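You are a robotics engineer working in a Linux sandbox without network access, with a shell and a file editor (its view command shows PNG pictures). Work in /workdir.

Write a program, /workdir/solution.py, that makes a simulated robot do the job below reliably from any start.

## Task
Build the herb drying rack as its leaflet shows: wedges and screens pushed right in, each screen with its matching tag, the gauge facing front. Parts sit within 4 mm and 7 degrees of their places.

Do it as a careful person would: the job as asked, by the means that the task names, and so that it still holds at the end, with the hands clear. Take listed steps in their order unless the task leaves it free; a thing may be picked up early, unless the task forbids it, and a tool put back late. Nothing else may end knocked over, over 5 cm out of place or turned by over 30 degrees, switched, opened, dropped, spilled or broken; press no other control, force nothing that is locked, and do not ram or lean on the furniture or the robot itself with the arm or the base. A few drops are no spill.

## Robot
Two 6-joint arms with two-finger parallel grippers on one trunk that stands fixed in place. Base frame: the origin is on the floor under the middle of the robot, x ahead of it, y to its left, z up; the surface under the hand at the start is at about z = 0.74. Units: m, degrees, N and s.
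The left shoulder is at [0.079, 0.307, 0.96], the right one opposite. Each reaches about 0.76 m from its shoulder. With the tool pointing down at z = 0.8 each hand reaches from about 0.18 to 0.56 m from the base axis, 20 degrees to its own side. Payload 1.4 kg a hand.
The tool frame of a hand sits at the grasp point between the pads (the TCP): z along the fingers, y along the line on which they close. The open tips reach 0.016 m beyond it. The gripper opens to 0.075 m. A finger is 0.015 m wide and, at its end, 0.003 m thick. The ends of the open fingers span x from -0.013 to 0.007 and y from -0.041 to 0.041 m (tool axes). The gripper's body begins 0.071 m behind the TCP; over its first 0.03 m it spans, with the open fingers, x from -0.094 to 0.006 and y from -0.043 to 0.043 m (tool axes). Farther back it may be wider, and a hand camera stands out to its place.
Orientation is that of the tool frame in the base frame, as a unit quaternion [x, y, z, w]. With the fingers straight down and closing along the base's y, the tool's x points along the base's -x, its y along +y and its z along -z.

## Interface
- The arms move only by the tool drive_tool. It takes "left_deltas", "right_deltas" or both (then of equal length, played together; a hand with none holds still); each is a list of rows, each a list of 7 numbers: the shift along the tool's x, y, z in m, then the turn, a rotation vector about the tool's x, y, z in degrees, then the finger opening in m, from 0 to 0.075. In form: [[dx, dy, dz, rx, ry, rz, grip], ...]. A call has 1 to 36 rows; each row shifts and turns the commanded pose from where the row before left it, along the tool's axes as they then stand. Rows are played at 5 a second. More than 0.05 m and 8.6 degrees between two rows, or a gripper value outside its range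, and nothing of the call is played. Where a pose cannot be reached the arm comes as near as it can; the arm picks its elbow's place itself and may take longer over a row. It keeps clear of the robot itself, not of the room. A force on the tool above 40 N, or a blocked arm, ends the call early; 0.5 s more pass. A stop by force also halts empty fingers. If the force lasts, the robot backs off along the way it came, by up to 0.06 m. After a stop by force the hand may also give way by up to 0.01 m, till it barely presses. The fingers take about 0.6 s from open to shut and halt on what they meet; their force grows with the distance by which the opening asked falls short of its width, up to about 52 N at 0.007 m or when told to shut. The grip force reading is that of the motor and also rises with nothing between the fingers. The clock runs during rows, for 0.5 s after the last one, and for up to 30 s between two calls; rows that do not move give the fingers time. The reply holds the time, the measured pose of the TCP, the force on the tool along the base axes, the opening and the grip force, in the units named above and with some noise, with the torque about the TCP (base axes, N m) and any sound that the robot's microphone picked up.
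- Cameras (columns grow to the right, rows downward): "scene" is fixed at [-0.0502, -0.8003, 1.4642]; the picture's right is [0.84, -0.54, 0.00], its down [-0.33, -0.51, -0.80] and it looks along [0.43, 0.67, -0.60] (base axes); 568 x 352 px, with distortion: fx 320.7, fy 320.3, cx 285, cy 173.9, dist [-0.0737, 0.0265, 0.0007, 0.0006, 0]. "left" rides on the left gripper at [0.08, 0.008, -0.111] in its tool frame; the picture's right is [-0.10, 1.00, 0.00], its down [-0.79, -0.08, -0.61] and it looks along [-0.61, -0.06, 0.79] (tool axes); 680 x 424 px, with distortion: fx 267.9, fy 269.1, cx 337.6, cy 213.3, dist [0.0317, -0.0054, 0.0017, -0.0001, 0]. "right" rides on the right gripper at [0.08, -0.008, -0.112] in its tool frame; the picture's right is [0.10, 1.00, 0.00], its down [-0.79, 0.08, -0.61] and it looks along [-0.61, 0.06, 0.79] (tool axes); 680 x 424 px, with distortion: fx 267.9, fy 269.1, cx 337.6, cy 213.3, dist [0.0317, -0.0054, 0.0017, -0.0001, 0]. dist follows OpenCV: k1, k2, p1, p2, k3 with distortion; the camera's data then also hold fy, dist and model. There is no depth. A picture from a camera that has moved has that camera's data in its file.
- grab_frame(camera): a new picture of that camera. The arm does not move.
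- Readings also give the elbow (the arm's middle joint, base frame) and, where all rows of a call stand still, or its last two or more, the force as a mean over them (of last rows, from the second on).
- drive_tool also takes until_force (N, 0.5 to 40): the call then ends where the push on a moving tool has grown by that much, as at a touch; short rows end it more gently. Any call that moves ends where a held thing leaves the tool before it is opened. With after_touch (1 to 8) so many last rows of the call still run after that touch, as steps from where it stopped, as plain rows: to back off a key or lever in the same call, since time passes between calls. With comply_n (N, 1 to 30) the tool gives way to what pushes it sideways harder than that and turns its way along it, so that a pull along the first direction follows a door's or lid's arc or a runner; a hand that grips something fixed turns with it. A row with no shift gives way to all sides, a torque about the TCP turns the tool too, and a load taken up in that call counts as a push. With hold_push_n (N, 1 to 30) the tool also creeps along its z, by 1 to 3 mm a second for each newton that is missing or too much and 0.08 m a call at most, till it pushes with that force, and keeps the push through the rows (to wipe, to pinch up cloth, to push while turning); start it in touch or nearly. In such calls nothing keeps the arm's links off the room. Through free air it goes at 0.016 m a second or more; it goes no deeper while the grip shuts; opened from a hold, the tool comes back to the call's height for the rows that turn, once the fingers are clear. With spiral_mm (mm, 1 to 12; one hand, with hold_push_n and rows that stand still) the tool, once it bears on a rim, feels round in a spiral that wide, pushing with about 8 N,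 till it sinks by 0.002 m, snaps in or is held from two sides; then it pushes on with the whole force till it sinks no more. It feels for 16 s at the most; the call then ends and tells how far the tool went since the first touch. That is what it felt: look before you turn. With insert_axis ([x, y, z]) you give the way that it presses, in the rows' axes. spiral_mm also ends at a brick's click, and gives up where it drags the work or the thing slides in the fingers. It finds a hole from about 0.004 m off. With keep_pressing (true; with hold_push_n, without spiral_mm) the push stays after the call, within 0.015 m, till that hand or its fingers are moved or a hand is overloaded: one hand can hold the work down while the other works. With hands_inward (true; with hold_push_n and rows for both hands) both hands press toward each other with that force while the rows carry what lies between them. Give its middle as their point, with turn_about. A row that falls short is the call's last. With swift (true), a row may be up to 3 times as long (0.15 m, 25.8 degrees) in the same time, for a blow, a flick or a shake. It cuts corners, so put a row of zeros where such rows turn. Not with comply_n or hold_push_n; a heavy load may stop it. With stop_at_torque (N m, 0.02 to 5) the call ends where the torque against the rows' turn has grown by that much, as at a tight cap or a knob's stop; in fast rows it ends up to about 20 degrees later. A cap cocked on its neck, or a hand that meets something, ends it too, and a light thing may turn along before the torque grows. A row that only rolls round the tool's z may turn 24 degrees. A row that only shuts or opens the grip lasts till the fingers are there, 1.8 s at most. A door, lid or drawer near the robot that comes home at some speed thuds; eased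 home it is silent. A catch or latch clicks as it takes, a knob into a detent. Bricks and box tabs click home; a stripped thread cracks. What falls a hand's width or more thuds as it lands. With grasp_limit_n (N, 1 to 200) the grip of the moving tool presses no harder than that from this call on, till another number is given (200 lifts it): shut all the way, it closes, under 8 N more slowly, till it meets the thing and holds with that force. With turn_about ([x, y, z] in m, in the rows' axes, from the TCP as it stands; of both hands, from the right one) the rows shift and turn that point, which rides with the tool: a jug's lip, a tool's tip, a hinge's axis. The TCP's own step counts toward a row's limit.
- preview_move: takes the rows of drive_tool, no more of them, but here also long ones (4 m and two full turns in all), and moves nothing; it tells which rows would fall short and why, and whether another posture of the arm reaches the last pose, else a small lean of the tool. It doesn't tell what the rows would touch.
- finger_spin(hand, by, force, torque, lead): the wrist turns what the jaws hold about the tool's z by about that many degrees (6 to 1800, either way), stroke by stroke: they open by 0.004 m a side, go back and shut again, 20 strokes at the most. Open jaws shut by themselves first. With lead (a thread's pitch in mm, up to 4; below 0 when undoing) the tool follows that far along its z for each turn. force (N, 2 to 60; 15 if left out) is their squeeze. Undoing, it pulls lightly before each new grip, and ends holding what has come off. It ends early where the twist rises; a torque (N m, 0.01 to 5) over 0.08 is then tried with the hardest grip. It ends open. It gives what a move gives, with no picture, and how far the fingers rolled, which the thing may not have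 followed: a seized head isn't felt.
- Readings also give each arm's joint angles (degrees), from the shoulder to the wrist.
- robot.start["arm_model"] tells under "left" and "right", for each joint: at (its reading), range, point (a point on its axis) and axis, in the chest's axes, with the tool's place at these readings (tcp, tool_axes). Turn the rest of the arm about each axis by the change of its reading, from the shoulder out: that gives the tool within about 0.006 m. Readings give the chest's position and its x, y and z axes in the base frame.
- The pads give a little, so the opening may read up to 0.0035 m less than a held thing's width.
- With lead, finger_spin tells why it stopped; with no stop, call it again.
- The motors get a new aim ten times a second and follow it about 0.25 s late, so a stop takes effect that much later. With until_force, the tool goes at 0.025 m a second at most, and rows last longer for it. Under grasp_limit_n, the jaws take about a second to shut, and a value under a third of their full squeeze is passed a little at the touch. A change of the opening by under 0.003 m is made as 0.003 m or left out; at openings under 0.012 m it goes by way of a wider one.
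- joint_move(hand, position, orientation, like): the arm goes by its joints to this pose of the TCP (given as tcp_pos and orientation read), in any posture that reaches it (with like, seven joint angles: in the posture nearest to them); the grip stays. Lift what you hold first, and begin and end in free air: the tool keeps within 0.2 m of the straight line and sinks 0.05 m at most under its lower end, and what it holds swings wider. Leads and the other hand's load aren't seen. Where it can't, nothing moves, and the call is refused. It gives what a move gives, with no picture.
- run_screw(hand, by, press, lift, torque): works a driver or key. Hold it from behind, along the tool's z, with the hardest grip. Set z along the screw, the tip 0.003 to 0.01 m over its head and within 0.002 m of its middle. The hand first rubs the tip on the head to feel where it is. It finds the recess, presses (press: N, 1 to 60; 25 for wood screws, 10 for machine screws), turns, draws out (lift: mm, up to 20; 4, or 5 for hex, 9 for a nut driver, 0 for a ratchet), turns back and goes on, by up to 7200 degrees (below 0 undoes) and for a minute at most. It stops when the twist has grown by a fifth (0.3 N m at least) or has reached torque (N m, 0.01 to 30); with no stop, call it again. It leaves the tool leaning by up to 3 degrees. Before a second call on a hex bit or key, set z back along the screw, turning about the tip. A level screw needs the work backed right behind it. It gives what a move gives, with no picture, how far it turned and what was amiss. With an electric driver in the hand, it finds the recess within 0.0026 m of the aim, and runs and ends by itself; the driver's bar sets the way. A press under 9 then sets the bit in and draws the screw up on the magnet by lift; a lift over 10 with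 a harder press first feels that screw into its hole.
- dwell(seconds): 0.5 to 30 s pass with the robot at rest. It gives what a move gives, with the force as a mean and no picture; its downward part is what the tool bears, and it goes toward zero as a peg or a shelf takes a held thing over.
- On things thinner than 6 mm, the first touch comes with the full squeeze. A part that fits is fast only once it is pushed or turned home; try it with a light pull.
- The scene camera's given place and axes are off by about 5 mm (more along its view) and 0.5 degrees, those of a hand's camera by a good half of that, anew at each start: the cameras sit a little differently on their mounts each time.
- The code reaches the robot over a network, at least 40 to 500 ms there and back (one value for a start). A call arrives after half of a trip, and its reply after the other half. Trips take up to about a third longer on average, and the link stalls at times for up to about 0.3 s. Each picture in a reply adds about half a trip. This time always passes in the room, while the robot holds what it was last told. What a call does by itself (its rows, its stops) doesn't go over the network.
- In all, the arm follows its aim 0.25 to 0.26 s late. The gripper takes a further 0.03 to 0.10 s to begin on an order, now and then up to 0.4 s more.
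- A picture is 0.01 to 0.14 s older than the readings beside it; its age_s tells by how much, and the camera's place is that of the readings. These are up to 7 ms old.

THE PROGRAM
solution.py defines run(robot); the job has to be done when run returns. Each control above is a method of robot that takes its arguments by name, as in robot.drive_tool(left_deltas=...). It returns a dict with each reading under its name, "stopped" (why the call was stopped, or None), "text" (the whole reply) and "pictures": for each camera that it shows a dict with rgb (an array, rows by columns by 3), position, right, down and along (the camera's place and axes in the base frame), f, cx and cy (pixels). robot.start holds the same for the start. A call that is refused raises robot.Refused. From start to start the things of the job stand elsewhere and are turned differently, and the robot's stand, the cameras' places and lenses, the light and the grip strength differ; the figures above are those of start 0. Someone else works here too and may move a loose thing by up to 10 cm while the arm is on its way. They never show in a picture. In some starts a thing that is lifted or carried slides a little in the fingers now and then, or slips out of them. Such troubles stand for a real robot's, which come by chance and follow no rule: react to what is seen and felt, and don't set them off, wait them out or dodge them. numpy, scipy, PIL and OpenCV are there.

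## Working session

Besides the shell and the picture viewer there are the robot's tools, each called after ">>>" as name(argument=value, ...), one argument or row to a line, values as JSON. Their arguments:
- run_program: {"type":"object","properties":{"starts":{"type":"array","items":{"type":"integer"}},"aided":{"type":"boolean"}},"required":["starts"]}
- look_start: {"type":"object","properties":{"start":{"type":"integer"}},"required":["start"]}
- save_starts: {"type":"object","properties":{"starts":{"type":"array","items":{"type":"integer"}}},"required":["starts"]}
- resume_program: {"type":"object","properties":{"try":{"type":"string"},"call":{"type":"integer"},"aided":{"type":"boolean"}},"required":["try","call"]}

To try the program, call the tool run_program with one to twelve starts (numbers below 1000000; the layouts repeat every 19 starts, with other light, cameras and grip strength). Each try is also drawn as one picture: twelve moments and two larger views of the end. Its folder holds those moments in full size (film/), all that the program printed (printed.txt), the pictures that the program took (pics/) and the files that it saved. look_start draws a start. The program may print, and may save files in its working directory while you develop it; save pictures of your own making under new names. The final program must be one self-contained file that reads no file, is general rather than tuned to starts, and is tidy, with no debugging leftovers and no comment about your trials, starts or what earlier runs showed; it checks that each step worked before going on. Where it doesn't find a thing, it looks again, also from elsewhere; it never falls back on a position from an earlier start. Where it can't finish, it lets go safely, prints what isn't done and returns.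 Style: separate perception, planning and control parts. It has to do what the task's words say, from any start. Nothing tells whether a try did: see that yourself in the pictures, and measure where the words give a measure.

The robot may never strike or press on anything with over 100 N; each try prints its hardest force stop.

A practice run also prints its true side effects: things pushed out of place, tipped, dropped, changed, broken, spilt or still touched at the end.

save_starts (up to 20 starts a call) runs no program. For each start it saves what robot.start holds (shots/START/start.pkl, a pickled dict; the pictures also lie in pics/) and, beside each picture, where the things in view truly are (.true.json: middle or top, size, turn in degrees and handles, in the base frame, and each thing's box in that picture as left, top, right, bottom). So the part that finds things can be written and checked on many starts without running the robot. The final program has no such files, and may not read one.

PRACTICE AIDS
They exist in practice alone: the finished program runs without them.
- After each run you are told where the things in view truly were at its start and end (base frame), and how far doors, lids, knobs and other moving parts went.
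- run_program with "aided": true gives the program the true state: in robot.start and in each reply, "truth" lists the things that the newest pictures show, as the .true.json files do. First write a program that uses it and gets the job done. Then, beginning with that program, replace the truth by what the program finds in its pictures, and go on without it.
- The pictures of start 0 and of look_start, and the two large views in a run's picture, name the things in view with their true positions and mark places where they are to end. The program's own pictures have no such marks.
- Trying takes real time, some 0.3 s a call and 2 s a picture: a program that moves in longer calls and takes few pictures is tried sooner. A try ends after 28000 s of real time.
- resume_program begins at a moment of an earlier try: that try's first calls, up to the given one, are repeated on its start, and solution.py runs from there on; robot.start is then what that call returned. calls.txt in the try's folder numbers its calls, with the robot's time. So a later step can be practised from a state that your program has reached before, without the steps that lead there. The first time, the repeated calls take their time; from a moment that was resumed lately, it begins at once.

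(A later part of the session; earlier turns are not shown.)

```bash
cd /workdir; cat src/50*
```

```text
# ==================================================================================================
# Planning: clearances and paths
# ==================================================================================================

AMPLE = 40 * MM             # clearances are not told apart beyond this
TRAVEL_CLEARANCE = 15 * MM
TRAVEL_HEIGHT = 45 * MM
TRAVEL_ROOM = 2 * DEG
SELF_CLEARANCE = 15 * MM
STEEPEST_TRAY = 20 * DEG
BATCH = 100                 # postures that are worked on at once

# The surroundings, with a margin for how they vary: in the board's frame the table, the wall on the
# left and the other things on the right, then the leaning leaflet; in the robot's frame its stand.
TABLE = np.array([block((-260, 900), 3000, (-200, -BOARD_THICKNESS))[0], block(3000, (570, 900), 3000)[0],
                  block((-200, 300), (-900, -590), (-50, 22))[0]])
LEAFLET = shift_mm(200, -45, -BOARD_THICKNESS) @ turn(Y, 33 * DEG), np.array([block((0, 200), (-850, 300), (0, 340))[0]])
UNEXPLORED = np.array([block((-230, 260), 1100, (-50, 60))[0]])
STAND = np.array([block((-100, 159), 860, (775, 853))[0], block((-200, 40), 140, (0, 2000))[0]])
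STAND_MARGIN = 26 * MM      # which the robot keeps by itself; its cameras keep none, and its fingers less
FINGER_STAND_MARGIN = 20 * MM

FINGER_SLACK = np.clip(-FINGER_POINTS[:, 2] * 0.03, 0, None)
MOVING_SPHERES = SPHERE_LINKS >= 2
ROOT_SPHERES = np.flatnonzero(SPHERE_LINKS <= 1)
HAND_SPHERES = np.flatnonzero(SPHERE_LINKS == 6)
HAND_OUTLINE = np.vstack([box_corners(HAND_BODY), both_fingers(finger_corners(FINGER_SECTIONS), 10 * MM)])


def batches(rows):
    return np.array_split(rows, 1 + len(rows) // BATCH)


def hand_spheres(opening):
    """Centres and radii, in the tool's axes, that cover a hand."""
    spheres = ARM_SPHERES[6]
    return (np.vstack([both_fingers(FINGER_POINTS, opening), spheres[:, :3]]),
            np.concatenate([FINGER_SLACK, FINGER_SLACK, spheres[:, 3]]))


def coarse_spheres(arm, joints, opening, load=None):
    """A few spheres that cover an arm, its fingers and what they hold, for each row of joints."""
    links = arm.links_at(joints)
    fingers = both_fingers(np.array([[0, 2, 6], [-8, 5, -14], [-5, 10, -40], [-35, 10, -40], [-70, 12, -58]]) * MM, opening)
    radii = np.tile(np.array([13, 20, 22, 24, 28]) * MM, 2)
    if load is not None:
        fingers = np.vstack([fingers, transform(load.value, load.shape.probes[::4])])
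        radii = np.pad(radii, (0, len(fingers) - len(radii)), constant_values=3 * MM)
    centres = np.concatenate([sphere_centres(links), transform(links[..., 6, :, :], fingers)], -2)
    return centres, np.broadcast_to(np.concatenate([SPHERE_RADII, radii]), centres.shape[:-1])


class Solids:
    """Boxes at their poses, and the clearance of groups of spheres from them."""

    def __init__(self, placed):
        self.items = []
        for pose, boxes in placed:
            corners = transform(pose, box_corners(boxes))
            self.items.append((invert(pose), boxes, corners.min(0), corners.max(0)))

    def clearance(self, centres, radii, limit=AMPLE):
        """centres is groups x spheres x 3; the result has one number, up to a limit, for each group."""
        if len(centres) > BATCH:
            return np.concatenate([self.clearance(batch, radii, limit) for batch in batches(centres)])
        result = np.full(len(centres), limit)
        lows, highs = centres - radii[:, None], centres + radii[:, None]
        group_lows, group_highs = lows.min(1), highs.max(1)
        for back, boxes, low, high in self.items:
            groups = np.flatnonzero(((group_lows < high + result[:, None]) & (group_highs > low - result[:, None])).all(1))
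            reach = result[groups, None]
            near = lows[groups, :, 2] < high[2] + reach
            for axis in (0, 1):
                near &= (lows[groups, :, axis] < high[axis] + reach) & (highs[groups, :, axis] > low[axis] - reach)
            rows, spheres = np.nonzero(near)
            distances = box_distance(transform(back, centres[groups[rows], spheres]), boxes).min(1) - radii[spheres]
            np.minimum.at(result, groups[rows], distances)
        return result


def sphere_gaps(centres, radii, others, other_radii):
    """The least gap between each group of spheres and other spheres, which may be fixed."""
    squares = ((centres ** 2).sum(-1)[..., None] + (others ** 2).sum(-1)[..., None, :]
               - 2 * centres @ np.swapaxes(others, -1, -2))
    return (np.sqrt(np.maximum(squares, 0)) - radii[..., None] - other_radii).min((-1, -2))


def hiding_places(world):
    """The poses and boxes of missing parts in the holders and seats at which they were lost."""
    for part in (part for part in world.parts if part.supposed or not part.known):
        seats = [world.base.pose @ seat.nominal for seat in world.seats if seat.kind is part.kind]
        for pose in filter(part.lost_over, [*HOLDER_POSES.get(part.name, ()), *seats]):
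            yield pose, part.shape.boxes


class Space:
    """The room that an arm has.  `moved` maps bodies to other poses than their own, or to None to
    leave them out; `other_joints` are postures of the other arm to keep clear of, if not its own."""

    def __init__(self, world, arm, moved=None, other_joints=None):
        self.arm, self.load = arm, world.load_of(arm)
        other = world.other_arm(arm)
        other_load = None if other_joints is None else world.load_of(other)
        poses = {body: body.pose for body in world.bodies if body.known and body not in (self.load, other_load)}
        poses.update(moved or {})
        placed = [(pose, body.shape.boxes) for body, pose in poses.items() if pose is not None]
        placed += [(np.eye(4), UNEXPLORED)] * world.searching + list(hiding_places(world))
        self.solids, self.stand = Solids([(np.eye(4), TABLE), *placed, LEAFLET]), Solids([(world.robot.pose, STAND)])
        other_joints = other.joints[None] if other_joints is None else np.reshape(other_joints, (-1, 6))
        centres, radii = coarse_spheres(other, other_joints, other.opening, other_load)
        self.others = centres.reshape(-1, 3), radii.ravel()

    def apart(self, joints):
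        """The least clearance from the other arm in any of some postures."""
        return sphere_gaps(*coarse_spheres(self.arm, joints, FULL_OPENING, self.load), *self.others).min() - SELF_CLEARANCE

    def clearance(self, joints, opening, load=None, limit=AMPLE):
        """For each row of joints, the least gap of the arm, and of a load given as points in the
        tool's axes, to anything else."""
        if len(joints) > BATCH:
            return np.concatenate([self.clearance(batch, opening, load, limit) for batch in batches(joints)])
        links = self.arm.links_at(joints)
        points, radii = hand_spheres(opening)
        on_camera = np.flatnonzero(points[:, 0] > 50 * MM)
        if load is not None:
            points, radii = np.vstack([points, load]), np.pad(radii, (0, len(load)))
        arm_centres = sphere_centres(links)
        between = MOVING_SPHERES & (SPHERE_LINKS < 6)
        centres = np.concatenate([transform(links[:, 6], points), arm_centres[:, between]], 1)
        radii = np.concatenate([radii, SPHERE_RADII[between]])
        margins = np.full(len(radii), STAND_MARGIN)
        margins[:2 * len(FINGER_POINTS)], margins[on_camera] = FINGER_STAND_MARGIN, 0.0
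        gaps = [self.solids.clearance(centres, radii, limit), self.stand.clearance(centres, radii + margins, limit)]
        bulk = np.flatnonzero((radii > 5 * MM) | (np.arange(len(radii)) % 9 == 0))
        gaps.append(sphere_gaps(arm_centres[:, HAND_SPHERES], SPHERE_RADII[HAND_SPHERES],
                                arm_centres[:, ROOT_SPHERES], SPHERE_RADII[ROOT_SPHERES]))
        if len(self.others[0]):
            gaps.append(sphere_gaps(centres[:, bulk], radii[bulk], *self.others) - SELF_CLEARANCE)
            gaps.append(sphere_gaps(arm_centres, SPHERE_RADII, *self.others) - SELF_CLEARANCE)
        return np.min(gaps, 0)


def cheapest_route(weights, most_legs=5):
    """The nodes on the cheapest way from node 0 to node 1."""
    costs, sources = weights[0], []
    for _ in range(most_legs - 1):
        totals = costs[:, None] + weights
        sources.append(totals.argmin(0))
        costs = totals.min(0)
    route = [1]
    for previous in reversed(sources):
        route.insert(0, previous[route[0]])
    return [node for node, _ in itertools.groupby([0, *route])] if np.isfinite(costs[1]) else None


def free_route(nodes, blockage, most_checks):
    """A short way along straight legs from node 0 to node 1, or None.  blockage(i, j) gives a point
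    at which a leg is blocked, if any; legs that pass near such points are tried last."""
    lengths = length(nodes[:, None] - nodes)
    weights, checked = (lengths ** 1.15 + 0.02) * (1 - np.eye(len(nodes))), np.zeros(lengths.shape, bool)
    for _ in range(most_checks):
        route = cheapest_route(weights)
        leg = route and next((leg for leg in zip(route, route[1:]) if not checked[leg]), None)
        if leg is None:
            return route
        checked[leg], point = True, blockage(*leg)
        if point is not None:
            away = length(nodes - point)
            weights += ~checked * 0.1 * np.exp((lengths ** 2 - (away[:, None] + away) ** 2) / 0.1 ** 2)
            weights[leg] = np.inf
    return None


JOINT_LEVERS = np.array([0.5, 0.5, 0.45, 0.28, 0.2, 0.12])


def joint_line(start, end, spacing):
    count = 1 + int(length((end - start) * JOINT_LEVERS) / spacing)
    return np.linspace(start, end, count + 1)


def plan_path(world, arm, goal, opening, space=None):
    """Closely spaced joint rows from where an arm is to a goal, with the clearance at each, or None."""
    space, start, part, rng = space or Space(world, arm), arm.joints, world.load_of(arm), world.rng
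    load = None if part is None else transform(part.value, part.shape.probes)
    ends, outline = np.array([start, goal]), HAND_OUTLINE if part is None else np.vstack([HAND_OUTLINE, load])
    end_gaps, end_rooms = space.clearance(ends, opening, load), joint_room(ends)

    def allowed(joints):
        away = length((joints[:, None] - ends) * JOINT_LEVERS)
        needed = np.minimum((end_gaps - 0.7 * MM - 0.1 * np.minimum(away, 0.01) + 0.15 * np.maximum(away - 0.02, 0)).min(1),
                            TRAVEL_CLEARANCE)
        good = joint_room(joints) >= min(TRAVEL_ROOM, end_rooms.min() - 0.01 * DEG)
        poses = arm.links_at(np.vstack([joints, ends]))[:, 6]
        heights = transform(poses, outline)[..., 2].min(1)
        good &= heights[:-2] >= np.minimum((heights[-2:] - 4 * MM + 0.3 * np.maximum(away - 0.03, 0)).min(1), TRAVEL_HEIGHT)
        if part is not None and part.kind.level:
            uprights = (poses @ part.value)[:, 2, 2]
            good &= uprights[:-2] >= min(np.cos(STEEPEST_TRAY), uprights[-2:].min() - 0.02)
        if good.any():
            good[good] = space.clearance(joints[good], opening, load) >= needed[good]
        return good

    def blockage(i, j):
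        line = joint_line(nodes[i], nodes[j], 6 * MM)
        for rows in (line[2::6], line):
            blocked = rows[~allowed(rows)]
            if len(blocked):
                return blocked[len(blocked) // 2] * JOINT_LEVERS
        return None

    tools = arm.links_at(ends)[:, 6]
    escapes = np.array([shifted(tool, distance * way) for tool in tools for way in (Z, -X, -tool[:3, 2])
                        for distance in (0.02, 0.045, 0.08)])
    for count in (0, 60, 200, 400):
        fractions = np.clip(rng.uniform(-0.4, 1.4, count), 0, 1)
        scale = rng.choice([0.03, 0.07, 0.14, 0.24], (count, 1))
        vias = shifted(blend(*tools, fractions), scale * (rng.normal(0, 0.6, (count, 3)) + (-0.3, 0, 0.7)))
        vias[:, :3, :3] = turn(Z, rng.normal(0, 2 * scale[:, 0]))[:, :3, :3] @ vias[:, :3, :3]
        loose = start + fractions[:, None] * (goal - start) + 0.6 * scale * rng.normal(size=(count, 6)) / JOINT_LEVERS
        vias = np.vstack([arm.joints_for(escapes), arm.joints_for(vias), loose[::2]])
        nodes = np.vstack([ends, vias[allowed(vias)]])
        path = free_route(nodes * JOINT_LEVERS, blockage, 12 + count // 2)
        if path is not None:
            rows = np.vstack([start, *(joint_line(nodes[i], nodes[j], 3 * MM)[1:] for i, j in zip(path, path[1:]))])
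            return rows, space.clearance(rows, opening, load)
    return None


def parking_postures(world, arm, postures):
    """Raised postures of an arm, those first that best keep out of the way of the other arm's postures."""
    rng, count = world.rng, 200
    side = np.sign(ARM_ROOTS[arm.side][1, 3])
    places = rng.uniform((0.18, 0.1, 0.98), (0.36, 0.6, 1.15), (count, 3)) * (1, side, 1)
    tools = aimed_tool(places, side * rng.uniform(-20, 50, count) * DEG, rng.uniform(5, 60, count) * DEG)
    joints = arm.joints_for(world.robot.pose @ tools)
    good = joint_room(joints) > 2 * TRAVEL_ROOM
    good &= Space(world, arm, other_joints=postures).clearance(joints, arm.opening) > 0.7 * AMPLE
    others = world.other_arm(arm).links_at(postures)[:, 6, :3, 3]
    apart = length(transform(world.robot.pose, places[good])[:, None] - others).min(1)
    return joints[good][np.argsort(0.2 * length((joints[good] - arm.joints) * JOINT_LEVERS) - np.minimum(apart, 0.45))]
```

```bash
cd /workdir; cat src/52*
```

```text
# ==================================================================================================
# Planning: grips, and the way of a part to its seat
# ==================================================================================================

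SPARE_OPENING = 10 * MM     # by how much the fingers are wider than a part when they pass it
APPROACH = 24 * MM          # the straight last stretch of a hand's way to a grip
LIFT = 26 * MM
HOVER = 7 * MM              # how far from the mouth of its seat a part is brought
PAD_POINTS = np.array([(x, 0, z) for z in range(-8, 16, 2) for x in range(6, min(z, 15) - 19, -2)]) * MM
LEAST_ROOM, GOOD_ROOM = 2.5 * DEG, 12 * DEG
LEAST_GAP, GOOD_GAP = 0.7 * MM, 6 * MM
FAILURE_COST, REGRIP_COST, HANDOVER_COST, CLOSENESS_COST, CLASH_COST = 0.5, 1.0, 1.6, 1.0, 100.0
MISTRUST = 0.04
HANDS_APART, FINGERS_APART = 20 * MM, 3.5 * MM
LETTING_GO_HEIGHTS = np.array([0, 3, 7, 12, 20, 30, 45]) * MM
SHOVE_LENGTHS = 30 * MM, 70 * MM
FIRM_HOLD, WEAK_HOLD = 12, 2        # pad points on a part
NO_POSTURES = np.zeros((0, 6))


@dataclass
class Grips:
    """One grip or many: the tool's pose in the part's axes, the width held, the length of the straight
    approach, a cost, and the index of the arm."""
    tool: np.ndarray
    width: np.ndarray
    approach: np.ndarray
    cost: np.ndarray
    arm: np.ndarray

    def __len__(self):
        return len(self.cost)

    def __getitem__(self, chosen):
        return Grips(*(values[chosen] for values in vars(self).values()))

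    @staticmethod
    def joined(groups):
        return Grips(*map(np.concatenate, zip(*(vars(group).values() for group in groups))))


def pad_cover(shape, tool, width):
    """How many pad points of the finger with fewer lie on a shape."""
    return min((box_distance(transform(tool, PAD_POINTS + side * (width / 2 - 1.5 * MM) * Y), shape.boxes).min(1) < 0).sum()
               for side in (1, -1))


def pinch_grips(shape, pinch):
    """The grips on a pair of faces in which the hand is clear of the rest of the shape."""
    width, spots, solids = pinch.width * MM, np.array(pinch.spots, float), Solids([(np.eye(4), shape.boxes)])
    facing = np.array([make_pose(rotation=aligning(Y, side * pinch.normal)) for side in (1, -1)])
    turned = facing[:, None] @ turn(Y, np.arange(0, 360, 5) * DEG)
    tools = (make_pose(spots[:, :3] * MM)[:, None, None, None] @ turned[:, :, None] @ make_pose(-PAD_SPOTS)).reshape(-1, 4, 4)
    count = len(tools)
    grips = Grips(tools, np.full(count, width), np.full(count, APPROACH), np.repeat(spots[:, 3], count // len(spots)), np.zeros(count, int))

    def clear(opening, back, gap):
        points, radii = hand_spheres(opening)
        tools = grips.tool @ make_pose(np.multiply.outer(back, -Z))
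        return np.concatenate([solids.clearance(transform(batch, points), radii, 2 * gap) > gap for batch in batches(tools)])

    for spare, back in ((4 * MM, 0), (SPARE_OPENING, 0), (SPARE_OPENING, APPROACH)):
        grips = grips[clear(width + spare, back, 1 * MM)]
    for _ in range(5):
        grips.approach += 15 * MM * ~clear(0.0, grips.approach, 7 * MM)
    covers = np.array([pad_cover(shape, tool, width) for tool in grips.tool])
    grips.cost += FIRM_HOLD / np.maximum(covers, 1) + grips.approach
    return grips[covers >= (WEAK_HOLD + 1 if pinch.by_tips else FIRM_HOLD)]


def present_grip(part):
    """A held part's grip as it has turned out, and how many pad points it has on the part."""
    grip = part.grip
    in_plane = pose_twist(invert(grip.tool @ PAD) @ invert(part.value) @ PAD) * (1, 0, 1, 0, 1, 0)
    cover = pad_cover(part.shape, grip.tool @ PAD @ twist_pose(in_plane) @ invert(PAD), grip.width)
    return replace(grip, tool=invert(part.value), cost=FIRM_HOLD / max(cover, 1)), cover


@cache
def kind_grips(kind):
    """All grips on a kind of part, for each of the arms."""
    grips = Grips.joined([pinch_grips(kind.shape, pinch) for pinch in kind.pinches])
    return Grips.joined([grips, replace(grips, arm=grips.arm + 1)])


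@dataclass(eq=False)
class Station:
    """A pose in which a part is taken or let go, the shift from there to free air, and the level of
    the ground.  At a seat, `short` is how far the part then still has to be pushed, and `attitude` how
    it is turned from the seat's axes; in the air, it goes from hand to hand."""
    pose: np.ndarray
    out: np.ndarray
    cost: float = 0.0
    floor: float = TABLE_LEVEL
    seat: Seat = None
    short: float = 0.0
    attitude: np.ndarray = None
    in_air: bool = False

    def approach(self, grips):
        return grips.approach + SELF_CLEARANCE * self.in_air

    def tool_poses(self, grips):
        """For each grip, the tool's poses from the approach with open fingers to free air with the part."""
        there, back = self.pose @ grips.tool, np.multiply.outer(self.approach(grips), -Z)
        return np.stack([there @ make_pose(back), there @ make_pose(back / 2), there,
                         shifted(there, self.out / 3), shifted(there, self.out)], -3)


@dataclass
class Transfer:
    """One move of a part in one grip; `cost` counts the onward moves to its seat as well."""
    arm: Arm
    grip: Grips
    source: Station
    target: Station
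    cost: float
    onward: object = None


def seat_pose(world, seat):
    """Where a seat is, going by the parts that hold it."""
    if not seat.holders:
        return world.base.pose @ seat.nominal
    poses = [holder.part.pose @ invert(holder.nominal) @ seat.nominal for holder in seat.holders]
    if len(poses) == 1:
        return poses[0]
    right, left = (place_of(pose, side * FRAME_OFFSET * MM * Y) for pose, side in zip(poses, (-1, 1)))
    rotation = blend(*poses, [0.5])[0, :3, :3]
    return make_pose((left + right) / 2, aligning(rotation[:, 1], unit(left - right)) @ rotation)


def sway_at(world, seat):
    """How far the leaning of the rack has shifted a seat."""
    return (seat_pose(world, seat) - world.base.pose @ seat.nominal)[:3, 3]


def stray(world, part):
    """How far a part is beside its place on the base."""
    return length((part.centre - place_of(world.base.pose @ part.seat.nominal, part.shape.centre))[:2])


def misfit(world, part):
    """How far a part sticks out of its seat, and by what distance and angle it is off in all."""
    home, centre = seat_pose(world, part.seat), make_pose(part.shape.centre)
    return (place_of(home, part.shape.centre) - part.centre) @ home[:3, :3] @ part.kind.way, *gap_between(home @ centre, part.pose @ centre)


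def assume_seated(world, part, seat, short, doubt):
    """Takes a part to be in a seat, and to stick out of it by about some distance."""
    part.seat, seat.part, holder, way = seat, part, world.holders_of(seat)[0], part.kind.way
    play = spread(0.6 + np.abs(way) * doubt / MM, 1 + doubt / MM if part.shape.small else 0.35)
    world.estimate.reset(part, holder, invert(holder.pose) @ seat_pose(world, seat) @ make_pose(-short * way), play)


def seat_stations(world, seat):
    kind, pose = seat.kind, seat_pose(world, seat)
    return [Station(pose @ make_pose(kind.offset(short)) @ turn(Y, lean) @ symmetry,
                    pose[:3, :3] @ (kind.offset(kind.depth + HOVER + kind.slack) - kind.offset(short)),
                    0.4 * (short > 0) + 0.4 * (lean != 0), seat=seat, short=short, attitude=turn(Y, lean) @ symmetry)
            for short in kind.shortfalls for lean in kind.leans for symmetry in kind.symmetries]


def resting_stations(world, part, count=260):
    """Free places on the board, and ways to lie there, for a part that has to be gripped anew."""
    shape, rng, tries = part.shape, world.rng, 20 * count
    ways = [(pose, steady) for pose, steady in shape.rests if pose[2, 2] > 0.99 or not part.kind.level]
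    picks = rng.integers(len(ways), size=tries)
    rests, steadiness = (np.array(column)[picks] for column in zip(*ways))
    places = rng.uniform(-1, 1, (tries, 3)) * (world.board.shape.bounds[0, 3:] - 20 * MM) * (1, 1, 0)
    poses = make_pose(places) @ turn(Z, rng.uniform(-np.pi, np.pi, tries)) @ rests
    outline = np.vstack([shape.faces.thinned(150).points, shape.probes + (19 if shape.small else 2) * MM * unit(shape.probes - shape.centre)])
    footing = shape.mass_centre + 0.6 * (shape.corners - shape.mass_centre) + 10 * MM * unit(shape.corners - shape.mass_centre)
    free = Ground(world, part, generous=True).under(transform(poses, outline)).max(1) < 1 * MM
    free &= Ground(world, part).under(transform(poses, footing)).min(1) > -1 * MM
    return [Station(pose, LIFT * Z, REGRIP_COST + (8 * DEG / steady) ** 2, 0.0)
            for pose, steady in zip(poses[free][:count], steadiness[free])]


def handover_stations(world, part, solids, count=200):
    """Poses in free air, between the arms, for a part to change hands in."""
    rng, shape = world.rng, part.shape
    turns = turn(Z, rng.uniform(-np.pi, np.pi, 3 * count))
    if not (part.kind.level and part.pose[2, 2] > 0.7):
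        turns = turns @ turn(X, np.arccos(rng.uniform(-1, 1, 3 * count))) @ turns[::-1]
    places = rng.uniform((0.3, -0.12, 0.88), (0.5, 0.12, 1.1), (3 * count, 3))
    poses = world.robot.pose @ make_pose(places) @ turns @ make_pose(-shape.centre)
    free = solids.clearance(transform(poses, shape.probes), np.zeros(len(shape.probes))) > 0.9 * AMPLE
    return [Station(pose, 0 * Z, HANDOVER_COST, in_air=True) for pose in poses[free][:count]]


def shortfall_cost(value, least, good):
    return np.where(value > least, 0.6 * np.clip((good - value) / (good - least), 0, 1) ** 2, np.inf)


def reach_costs(world, station, grips):
    """How awkward each grip is at a station, going by the joints, the ground and the robot's stand alone."""
    costs = np.full(len(grips), np.inf)
    heights = station.pose[2] @ grips.tool
    lowest = (heights[:, :3] @ HAND_OUTLINE.T).min(1) + heights[:, 3] - np.abs(heights[:, 1]) * grips.width / 2
    cameras = transform(invert(world.robot.pose) @ station.pose, place_of(grips.tool, CAMERA_SPHERE[:3]))
    free = (lowest > station.floor + LEAST_GAP) & (box_distance(cameras, STAND).min(1) > CAMERA_SPHERE[3])
    for index, arm in enumerate(world.arms):
        chosen = (grips.arm == index) & free
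        joints, _ = arm.rough_joints_for(station.tool_poses(grips[chosen])[:, ::2])
        costs[chosen] = shortfall_cost(joint_room(joints).min(1), LEAST_ROOM, GOOD_ROOM)
    return costs


def gap_costs(spaces, station, grips):
    """How tight each grip is at a station; `spaces` has each arm's room without the part."""
    costs = np.zeros(len(grips))
    for index, width in set(zip(grips.arm, grips.width)):
        chosen, space = (grips.arm == index) & (grips.width == width), spaces[index]
        joints = space.arm.joints_for(station.tool_poses(grips[chosen]))
        gaps = np.hstack([space.clearance(rows.reshape(-1, 6), opening, limit=GOOD_GAP).reshape(len(rows), -1)
                          for rows, opening in ((joints[:, :3], width + SPARE_OPENING), (joints[:, 3:], width))])
        costs[chosen] = shortfall_cost(gaps.min(1), LEAST_GAP, GOOD_GAP)
    return costs


def workable(world, part, station):
    """Whether a held part can be brought to a station as it sits in the fingers."""
    arm, (grip, cover) = part.parent, present_grip(part)
    joints, space = arm.joints_for(station.tool_poses(grip)), Space(world, arm, {part: None}, NO_POSTURES)
    gap = min(space.clearance(joints[:3], grip.width + SPARE_OPENING / 2).min(), space.clearance(joints[3:], grip.width).min())
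    return gap > -1 * MM and joint_room(joints).min() > 0 and (cover >= WEAK_HOLD or station.seat is None)


def hand_clashes(grips):
    """For each pair of grips, the cost of two hands having them at once, which is prohibitive where they can't."""
    def nearer(least, centres, radii):
        return np.reshape([sphere_gaps(centres[right], radii, own, radii) < least for own in centres[left]], (len(left), len(right)))

    left, right = (np.flatnonzero(grips.arm == index) for index in (0, 1))
    lumps = np.array([transform(tool, np.vstack([both_fingers(FINGER_LUMPS[:, :3], width + SPARE_OPENING / 2), HAND_LUMPS[2:, :3]]))
                      for tool, width in zip(grips.tool, grips.width)])
    costs = np.full((len(grips), len(grips)), CLASH_COST)
    costs[np.ix_(left, right)] = nearer(HANDS_APART, transform(grips.tool, HAND_LUMPS[:, :3]), HAND_LUMPS[:, 3]) * (
        CLOSENESS_COST + CLASH_COST * nearer(FINGERS_APART, lumps, np.append(np.tile(FINGER_LUMPS[:, 3], 2), HAND_LUMPS[2:, 3])))
    return np.minimum(costs, costs.T)


class Chains:
    """The ways of moving a part from the first of some stations to one at a seat, with changes of grip
    at the others.  costs has a row for each station and a column for each grip; clearances are added to
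    it only as far as they come to matter, and each check at a station makes its unchecked grips seem dearer."""

    def __init__(self, world, part, stations, grips):
        self.world, self.stations, self.grips = world, stations, grips
        self.spaces = [Space(world, arm, {part: None}, NO_POSTURES) for arm in world.arms]
        self.costs = np.array([reach_costs(world, station, grips) for station in stations])
        self.checked, self.mistrust, self.clashes = np.zeros(self.costs.shape, bool), defaultdict(float), None

    def check(self, station, columns):
        fresh = columns[np.isfinite(self.costs[station, columns]) & ~self.checked[station, columns]]
        self.costs[station, fresh] += gap_costs(self.spaces, self.stations[station], self.grips[fresh]) - self.mistrust[station]
        self.checked[station, fresh] = True
        self.costs[station, ~self.checked[station]] += MISTRUST
        self.mistrust[station] += MISTRUST

    def widen(self, stations):
        """Adds stations for changing grip, and keeps only a varied choice of the grips."""
        rng = self.world.rng
        chosen = set(rng.choice(len(self.grips), 250))
        for station, costs in enumerate(self.costs):
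            order, good = np.argsort(costs + self.grips.cost + rng.exponential(2, len(costs))), []
            for some in np.array_split(order[:2400], 8):
                if len(good) < 60:
                    self.check(station, some)
                    good.extend(some[np.isfinite(costs[some])])
            chosen.update(good[:120])
        chosen = sorted(chosen)
        self.grips, self.stations = self.grips[chosen], self.stations + stations
        self.costs = np.vstack([self.costs[:, chosen], *(reach_costs(self.world, station, self.grips) for station in stations)])
        self.checked, self.clashes = np.pad(self.checked[:, chosen], ((0, len(stations)), (0, 0))), hand_clashes(self.grips)

    def _changes(self, arrived):
        """From the costs of arriving at each station with each grip: for each grip, the least cost of
        going on with it, and the station and the former grip for that."""
        columns = np.arange(len(self.grips))
        former, totals = np.zeros(arrived.shape, int), np.full(arrived.shape, np.inf)
        for row, station in enumerate(self.stations):
            givers = np.flatnonzero(arrived[row] < CLASH_COST)
            if row and station.seat is None and len(givers):
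                options = arrived[row, givers, None] + (self.clashes[givers] if station.in_air else 0)
                former[row], totals[row] = givers[options.argmin(0)], options.min(0) + self.costs[row]
        rows = totals.argmin(0)
        return totals[rows, columns] + self.grips.cost, (rows, former[rows, columns])

    def _cheapest(self, most_moves):
        """The cheapest moves, each as the indices of its two stations and its grip, and their cost."""
        extra, ends = np.array([[s.cost] for s in self.stations]), np.array([[s.seat is not None] for s in self.stations])
        holding, layers, chain, cost = self.costs[0] + self.grips.cost, [], [], CLASH_COST
        while True:
            arrived = holding + self.costs + extra
            target, grip = np.unravel_index(np.where(ends, arrived, np.inf).argmin(), arrived.shape)
            if ends[target] and arrived[target, grip] < cost:
                chain, cost = [], arrived[target, grip]
                for sources, former in reversed(layers):
                    chain.insert(0, (sources[grip], target, grip))
                    target, grip = sources[grip], former[grip]
                chain.insert(0, (0, target, grip))
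            if len(layers) + 1 == most_moves:
                return chain, cost
            holding, layer = self._changes(arrived)
            layers.append(layer)

    def _arms_clash(self, station, pair):
        """Whether the arms come too near, but for their fingers while both hold the part."""
        def spheres(grip):
            arm = self.world.arms[grip.arm]
            return coarse_spheres(arm, arm.joints_for(station.tool_poses(grip)[:3:2]), grip.width + SPARE_OPENING)

        (centres, radii), (others, _) = (spheres(self.grips[column]) for column in pair)
        gaps = length(centres[:, None, :, None] - others[:, None]) - radii[0, :, None] - radii[0]
        gaps[1, 1, len(SPHERE_RADII):, len(SPHERE_RADII):] = np.inf
        return gaps.min() < HANDS_APART

    def _confirm(self, chain):
        """Checks what is still unchecked of a chain and of some like it; returns whether nothing was."""
        confirmed = True
        for source, target, grip in chain:
            pair = [source, target]
            for station in pair if not self.checked[pair, grip].all() else ():
                totals = np.where(self.checked[pair].all(0), np.inf, self.costs[pair].sum(0) + self.grips.cost)
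                self.check(station, np.union1d(np.argsort(totals)[:24], grip))
                confirmed = False
        for (_, station, giver), (_, _, taker) in zip(chain, chain[1:]):
            if self.stations[station].in_air and self._arms_clash(self.stations[station], (giver, taker)):
                self.clashes[giver, taker], confirmed = CLASH_COST, False
                self.costs[station] += 0.02
        return confirmed

    def best(self, most_moves, worst=CLASH_COST):
        """The first transfer of the best chain, or None if there is none below some cost."""
        for _ in range(150):
            chain, cost = self._cheapest(most_moves)
            if cost >= worst:
                break
            if self._confirm(chain):
                transfer = None
                for source, target, column in reversed(chain):
                    grip = self.grips[column]
                    transfer = Transfer(self.world.arms[grip.arm], grip, self.stations[source], self.stations[target], cost, transfer)
                return transfer
        return None


def shunning(grips, failed):
    """The grips, with those made dearer that are like some that have failed."""
    likeness = sum((gap_between(grip.tool, grips.tool)[1] < 12 * DEG) & (grips.arm == grip.arm) for grip in failed)
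    return replace(grips, cost=grips.cost + FAILURE_COST * likeness ** 2)


def plan_transfer(world, part, seat, most_moves=3):
    """The next move of a part, held or not, on its best way to a seat, or None."""
    grips, start = kind_grips(part.kind), Station(part.pose, (LIFT + part.kind.slack) * Z)
    if part.held:
        grips = Grips.joined([replace(present_grip(part)[0], cost=np.float64(0))[None], grips])
    chains = Chains(world, part, [start, *seat_stations(world, seat)], shunning(grips, seat.failed_grips))
    if part.held:
        shunned, chains.grips.cost[0] = chains.grips.cost[0], 0.0
        chains.costs[0], chains.checked[:, 0] = np.inf, True
        chains.costs[:, 0] = [0.0] + [shunned if workable(world, part, station) else np.inf for station in chains.stations[1:]]
    direct = chains.best(1)
    if direct is not None and direct.cost < REGRIP_COST + 0.7:
        return direct
    chains.widen(resting_stations(world, part) + handover_stations(world, part, chains.spaces[0].solids))
    return chains.best(most_moves, direct.cost if direct else CLASH_COST) or direct


def plan_in_seat(world, part, kind, start, end, short=0.0):
    stations = [Station(start, 0 * Z), Station(end, (start - end)[:3, 3], seat=part.seat, short=short, attitude=np.eye(4))]
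    return Chains(world, part, stations, shunning(kind_grips(kind), part.seat.failed_grips)).best(1)


def plan_push(world, part):
    """How a part that sits badly is set straight and, unless that takes a squeeze, pushed home; or None."""
    short = max(misfit(world, part)[0], 0.0) if part.kind.clamp else 0.0
    return plan_in_seat(world, part, part.kind, part.pose, seat_pose(world, part.seat) @ make_pose(-short * part.kind.way), short)


def plan_squeeze(world, part):
    """How a part is squeezed home, so that the rack ends upright; or None."""
    start = seat_pose(world, part.seat) @ make_pose(-misfit(world, part)[0] / 2 * part.kind.way)
    return plan_in_seat(world, part, part.kind.clamp, start, world.base.pose @ part.seat.nominal)


def plan_setting_aside(world, part):
    """A station at which a held part can be let go: a resting place, or else one as low as may be."""
    resting = sorted(resting_stations(world, part), key=lambda station: station.cost)
    raised = (replace(station, pose=shifted(station.pose, height * Z)) for height in LETTING_GO_HEIGHTS for station in resting)
    return next((station for station in raised if workable(world, part, station)), None)


def shoving_strokes(world, part, count=3000):
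    """Ways in which shut fingers could push a lying part along, as five poses of the tool from free air
    to free air; those first that leave it with the most room.  None takes it towards the table's edge,
    which may be just in front of the board."""
    rng, shape, ground = world.rng, part.shape, Ground(world, part, part.centre[2])
    points, middle = transform(part.pose, shape.probes), place_of(part.pose, shape.mass_centre)
    ways = turn(Z, rng.uniform(-np.pi, np.pi, count))[:, :3, 0]
    shifts, back = ways * rng.uniform(*SHOVE_LENGTHS, (count, 1)), make_pose(-APPROACH * Z)
    behind = (*middle[:2], points[:, 2].min() + 1.5 * MM) - ways * (((middle - points) @ ways.T).max(0)[:, None] + SPARE_OPENING)
    tools = aimed_tool(0 * Z, *rng.uniform((-90, -10, -100), (90, 55, 100), (count, 3)).T * DEG)
    tips = transform(tools, both_fingers(finger_corners(FINGER_SECTIONS[:1]), 0.0))
    starts = shifted(tools, behind - np.column_stack([tips.mean(1)[:, :2], tips.min(1)[:, 2]]))
    ends = shifted(starts, shifts)
    poses = np.stack([starts @ back, starts, shifted(starts, shifts / 2), ends, shifted(ends @ back, -SPARE_OPENING * ways)], 1)
    around = middle + shifts[:, None] + rng.normal(0, 20 * MM + shape.radius, (200, 3))
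    crowding = np.sqrt(np.abs(ground.under(around))).mean(1) + 0.1 * length(middle + shifts)
    free = np.all([(ground.under(points + share * shifts[:, None]) < points[:, 2] + 2 * MM).all(1) for share in (0.3, 0.6, 1)], 0)
    free &= (shifts[:, 0] > 0) | (points[:, 0].min() + shifts[:, 0] > AMPLE - world.board.shape.bounds[0, 3])
    return poses[free][np.argsort(crowding[free])]


def plan_shove(world, part):
    """An arm and a stroke for it that gives a lying part more room, or None."""
    spaces = {arm: [Space(world, arm, moved, NO_POSTURES) for moved in ({}, {part: None})] for arm in world.arms}
    for strokes, arm in itertools.product(batches(shoving_strokes(world, part)), world.arms):
        for stroke, joints in zip(strokes, arm.joints_for(strokes) if len(strokes) else ()):
            if joint_room(joints).min() > LEAST_ROOM and all(
                    space.clearance(rows, 0.0).min() > LEAST_GAP for space, rows in zip(spaces[arm], (joints[:2], joints[2:]))):
                return arm, stroke
    return None


class Course:
    """The straight way of a held part to a station at its seat, by the estimate as it stands.
    Distances are counted back from the station."""

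    def __init__(self, world, part, station):
        self.world, self.part, self.station, self.seat, kind = world, part, station, station.seat, part.kind
        self.holders = world.holders_of(self.seat)
        self.short, self.mouth = station.short, kind.depth - station.short
        self.tips = np.array(kind.tips) * MM

    @property
    def way(self):
        return seat_pose(self.world, self.seat)[:3, :3] @ self.part.kind.way

    def pose(self, distance):
        return seat_pose(self.world, self.seat) @ make_pose(self.part.kind.offset(distance + self.short)) @ self.station.attitude

    def tool(self, distance):
        return self.pose(distance) @ invert(self.part.value)

    @property
    def sideways(self):
        return abs(self.way[1]) > 0.7

    @property
    def yielding(self):
        """Whether the seat is easily moved by what goes into it."""
        return self.sideways or any(holder.kind.slides for holder in self.seat.holders)

    def give(self):
        """How far the seat may still sway away from a push."""
        return max(LARGEST_SWAY - sway_at(self.world, self.seat) @ self.way, 0.0) * self.sideways

    def held_tips(self):
        return transform(self.part.value, self.tips)

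    def push(self, force):
        return self.held_tips().mean(0), force * self.way

    def remaining(self):
        """How far the hindmost tip still has to go."""
        return ((transform(self.pose(0), self.tips) - transform(self.part.pose, self.tips)) @ self.way).max()

    def astray(self):
        """How far the tips are beside their way."""
        return length((transform(self.pose(self.remaining()), self.tips) - transform(self.part.pose, self.tips)).mean(0))
```

```bash
cd /workdir; cat dev/inject.py; cat di; cat lg; cat lb; ls runs | tail -12
```

```text
# dev: fault injection
import warnings; warnings.simplefilter('ignore')
_I=type('I',(),dict(rng=None,armed=False,done=False,n=0))
_carry0,_still0,_drive0=Handler.carry,Scout.still_lies,Rig.drive
def _irng(rig):
    if _I.rng is None:
        _I.rng=np.random.default_rng(int(abs(sum(rig.robot.start['pictures']['scene']['position']))*1e5)+ISEED)
        _I.alarm=_I.rng.random()<ALARM; _I.target=set(map(str,_I.rng.choice(TARGETS,NDROPS,replace=False))); _log('INJECT plan',_I.alarm,_I.target)
    return _I.rng
def _still(s,a,p):
    _irng(s.rig); r=_still0(s,a,p)
    if _I.alarm: _I.alarm=False; _log('INJECT alarm'); return False
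    return r
def _carry(s,part,station):
    _irng(s.rig); _I.now=next(x for x in s.world.seats if x.part is None).name; _I.armed=_I.now in _I.target
    try: return _carry0(s,part,station)
    finally: _I.armed=False
def _drive(s,arm,aims,leads,still=0,**o):
    if _I.armed and s.world.load_of(arm) is not None and len(aims)>6:
        _I.armed=False; _I.target.remove(_I.now); k=_I.rng.integers(2,len(aims)); _drive0(s,arm,aims[:k],leads[:k]); _log('INJECT drop',k,len(aims))
        s.robot.drive_tool(**{arm.side+'_deltas':[[0]*6+[min(arm.opening+0.02,0.075)]]*5})
        s._take(s.robot.drive_tool(**{arm.side+'_deltas':[[0]*7]*2}))
        for e in s.world.arms: s.orders[e].in_doubt=True
        raise Setback('injected drop '+_I.now)
    return _drive0(s,arm,aims,leads,still,**o)
Handler.carry,Scout.still_lies,Rig.drive=_carry,_still,_drive
_grasp0=Handler.grasp
def _grasp(s,part,transfer):
    loose=part.parent is None; _grasp0(s,part,transfer); _irng(s.rig)
    if globals().get('ONLIFT') and loose: _I.now=next(x for x in s.world.seats if x.part is None).name; _I.armed=_I.now in _I.target
Handler.grasp=_grasp
#!/bin/bash
cd /workdir; python3 build.py dev/hooks.py dev/traces.py dev/inject.py dev/run_steps.py "CK=None;STEPS=14;ISEED=0;ALARM=0;$1" && tail -1 solution.py && (cd /tmp && python3 -c "import runpy;runpy.run_path('/workdir/solution.py');print('imports')")
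#!/bin/bash
# medium log: lg RUN from to [extra grep -v]
awk -v a=$2 -v b=$3 '{c=substr($2,2)+0} c>=a && c<=b' /workdir/runs/$1/log.txt | grep -v "park\|-> \|LEAN\|${4:-zzzz}" | cut -c7-${W:-170} | sed 's/trim \[[^]]*\]//; s/  */ /g; s/\[ /[/g; s/-0\.0\b/0/g; s/\b0\.0\b/0/g'
#!/bin/bash
# brief log: lb RUN [from call] [to call]
d=$(ls -d /workdir/runs/$1* | head -1); grep -a "==== \|plan \|!!\|SEATED\|ERR\|UNMATCHED\|STOPPED\|TEXT\|DRIFT\|Trace\|Error\|path \|search\|stir\|FAILED" $d/log.txt | awk -v a=${2:-0} -v b=${3:-99999} '{c=substr($2,2)+0} c>=a&&c<=b' | cut -c7-230 | sed 's/trim \[[^]]*\] //; s/ f \[[^]]*\]//; s/  */ /g; s/ nominal.*//; s/ short 0//; s/Setback the//' | sed -E '/plan /s/\.[0-9]([ |)])/\1/g' | cut -c1-150
058_start72
058_start80
058_start91
059_start61
060_start61
060_start62
060_start63
060_start64
060_start65
060_start66
060_start67
060_start68
```

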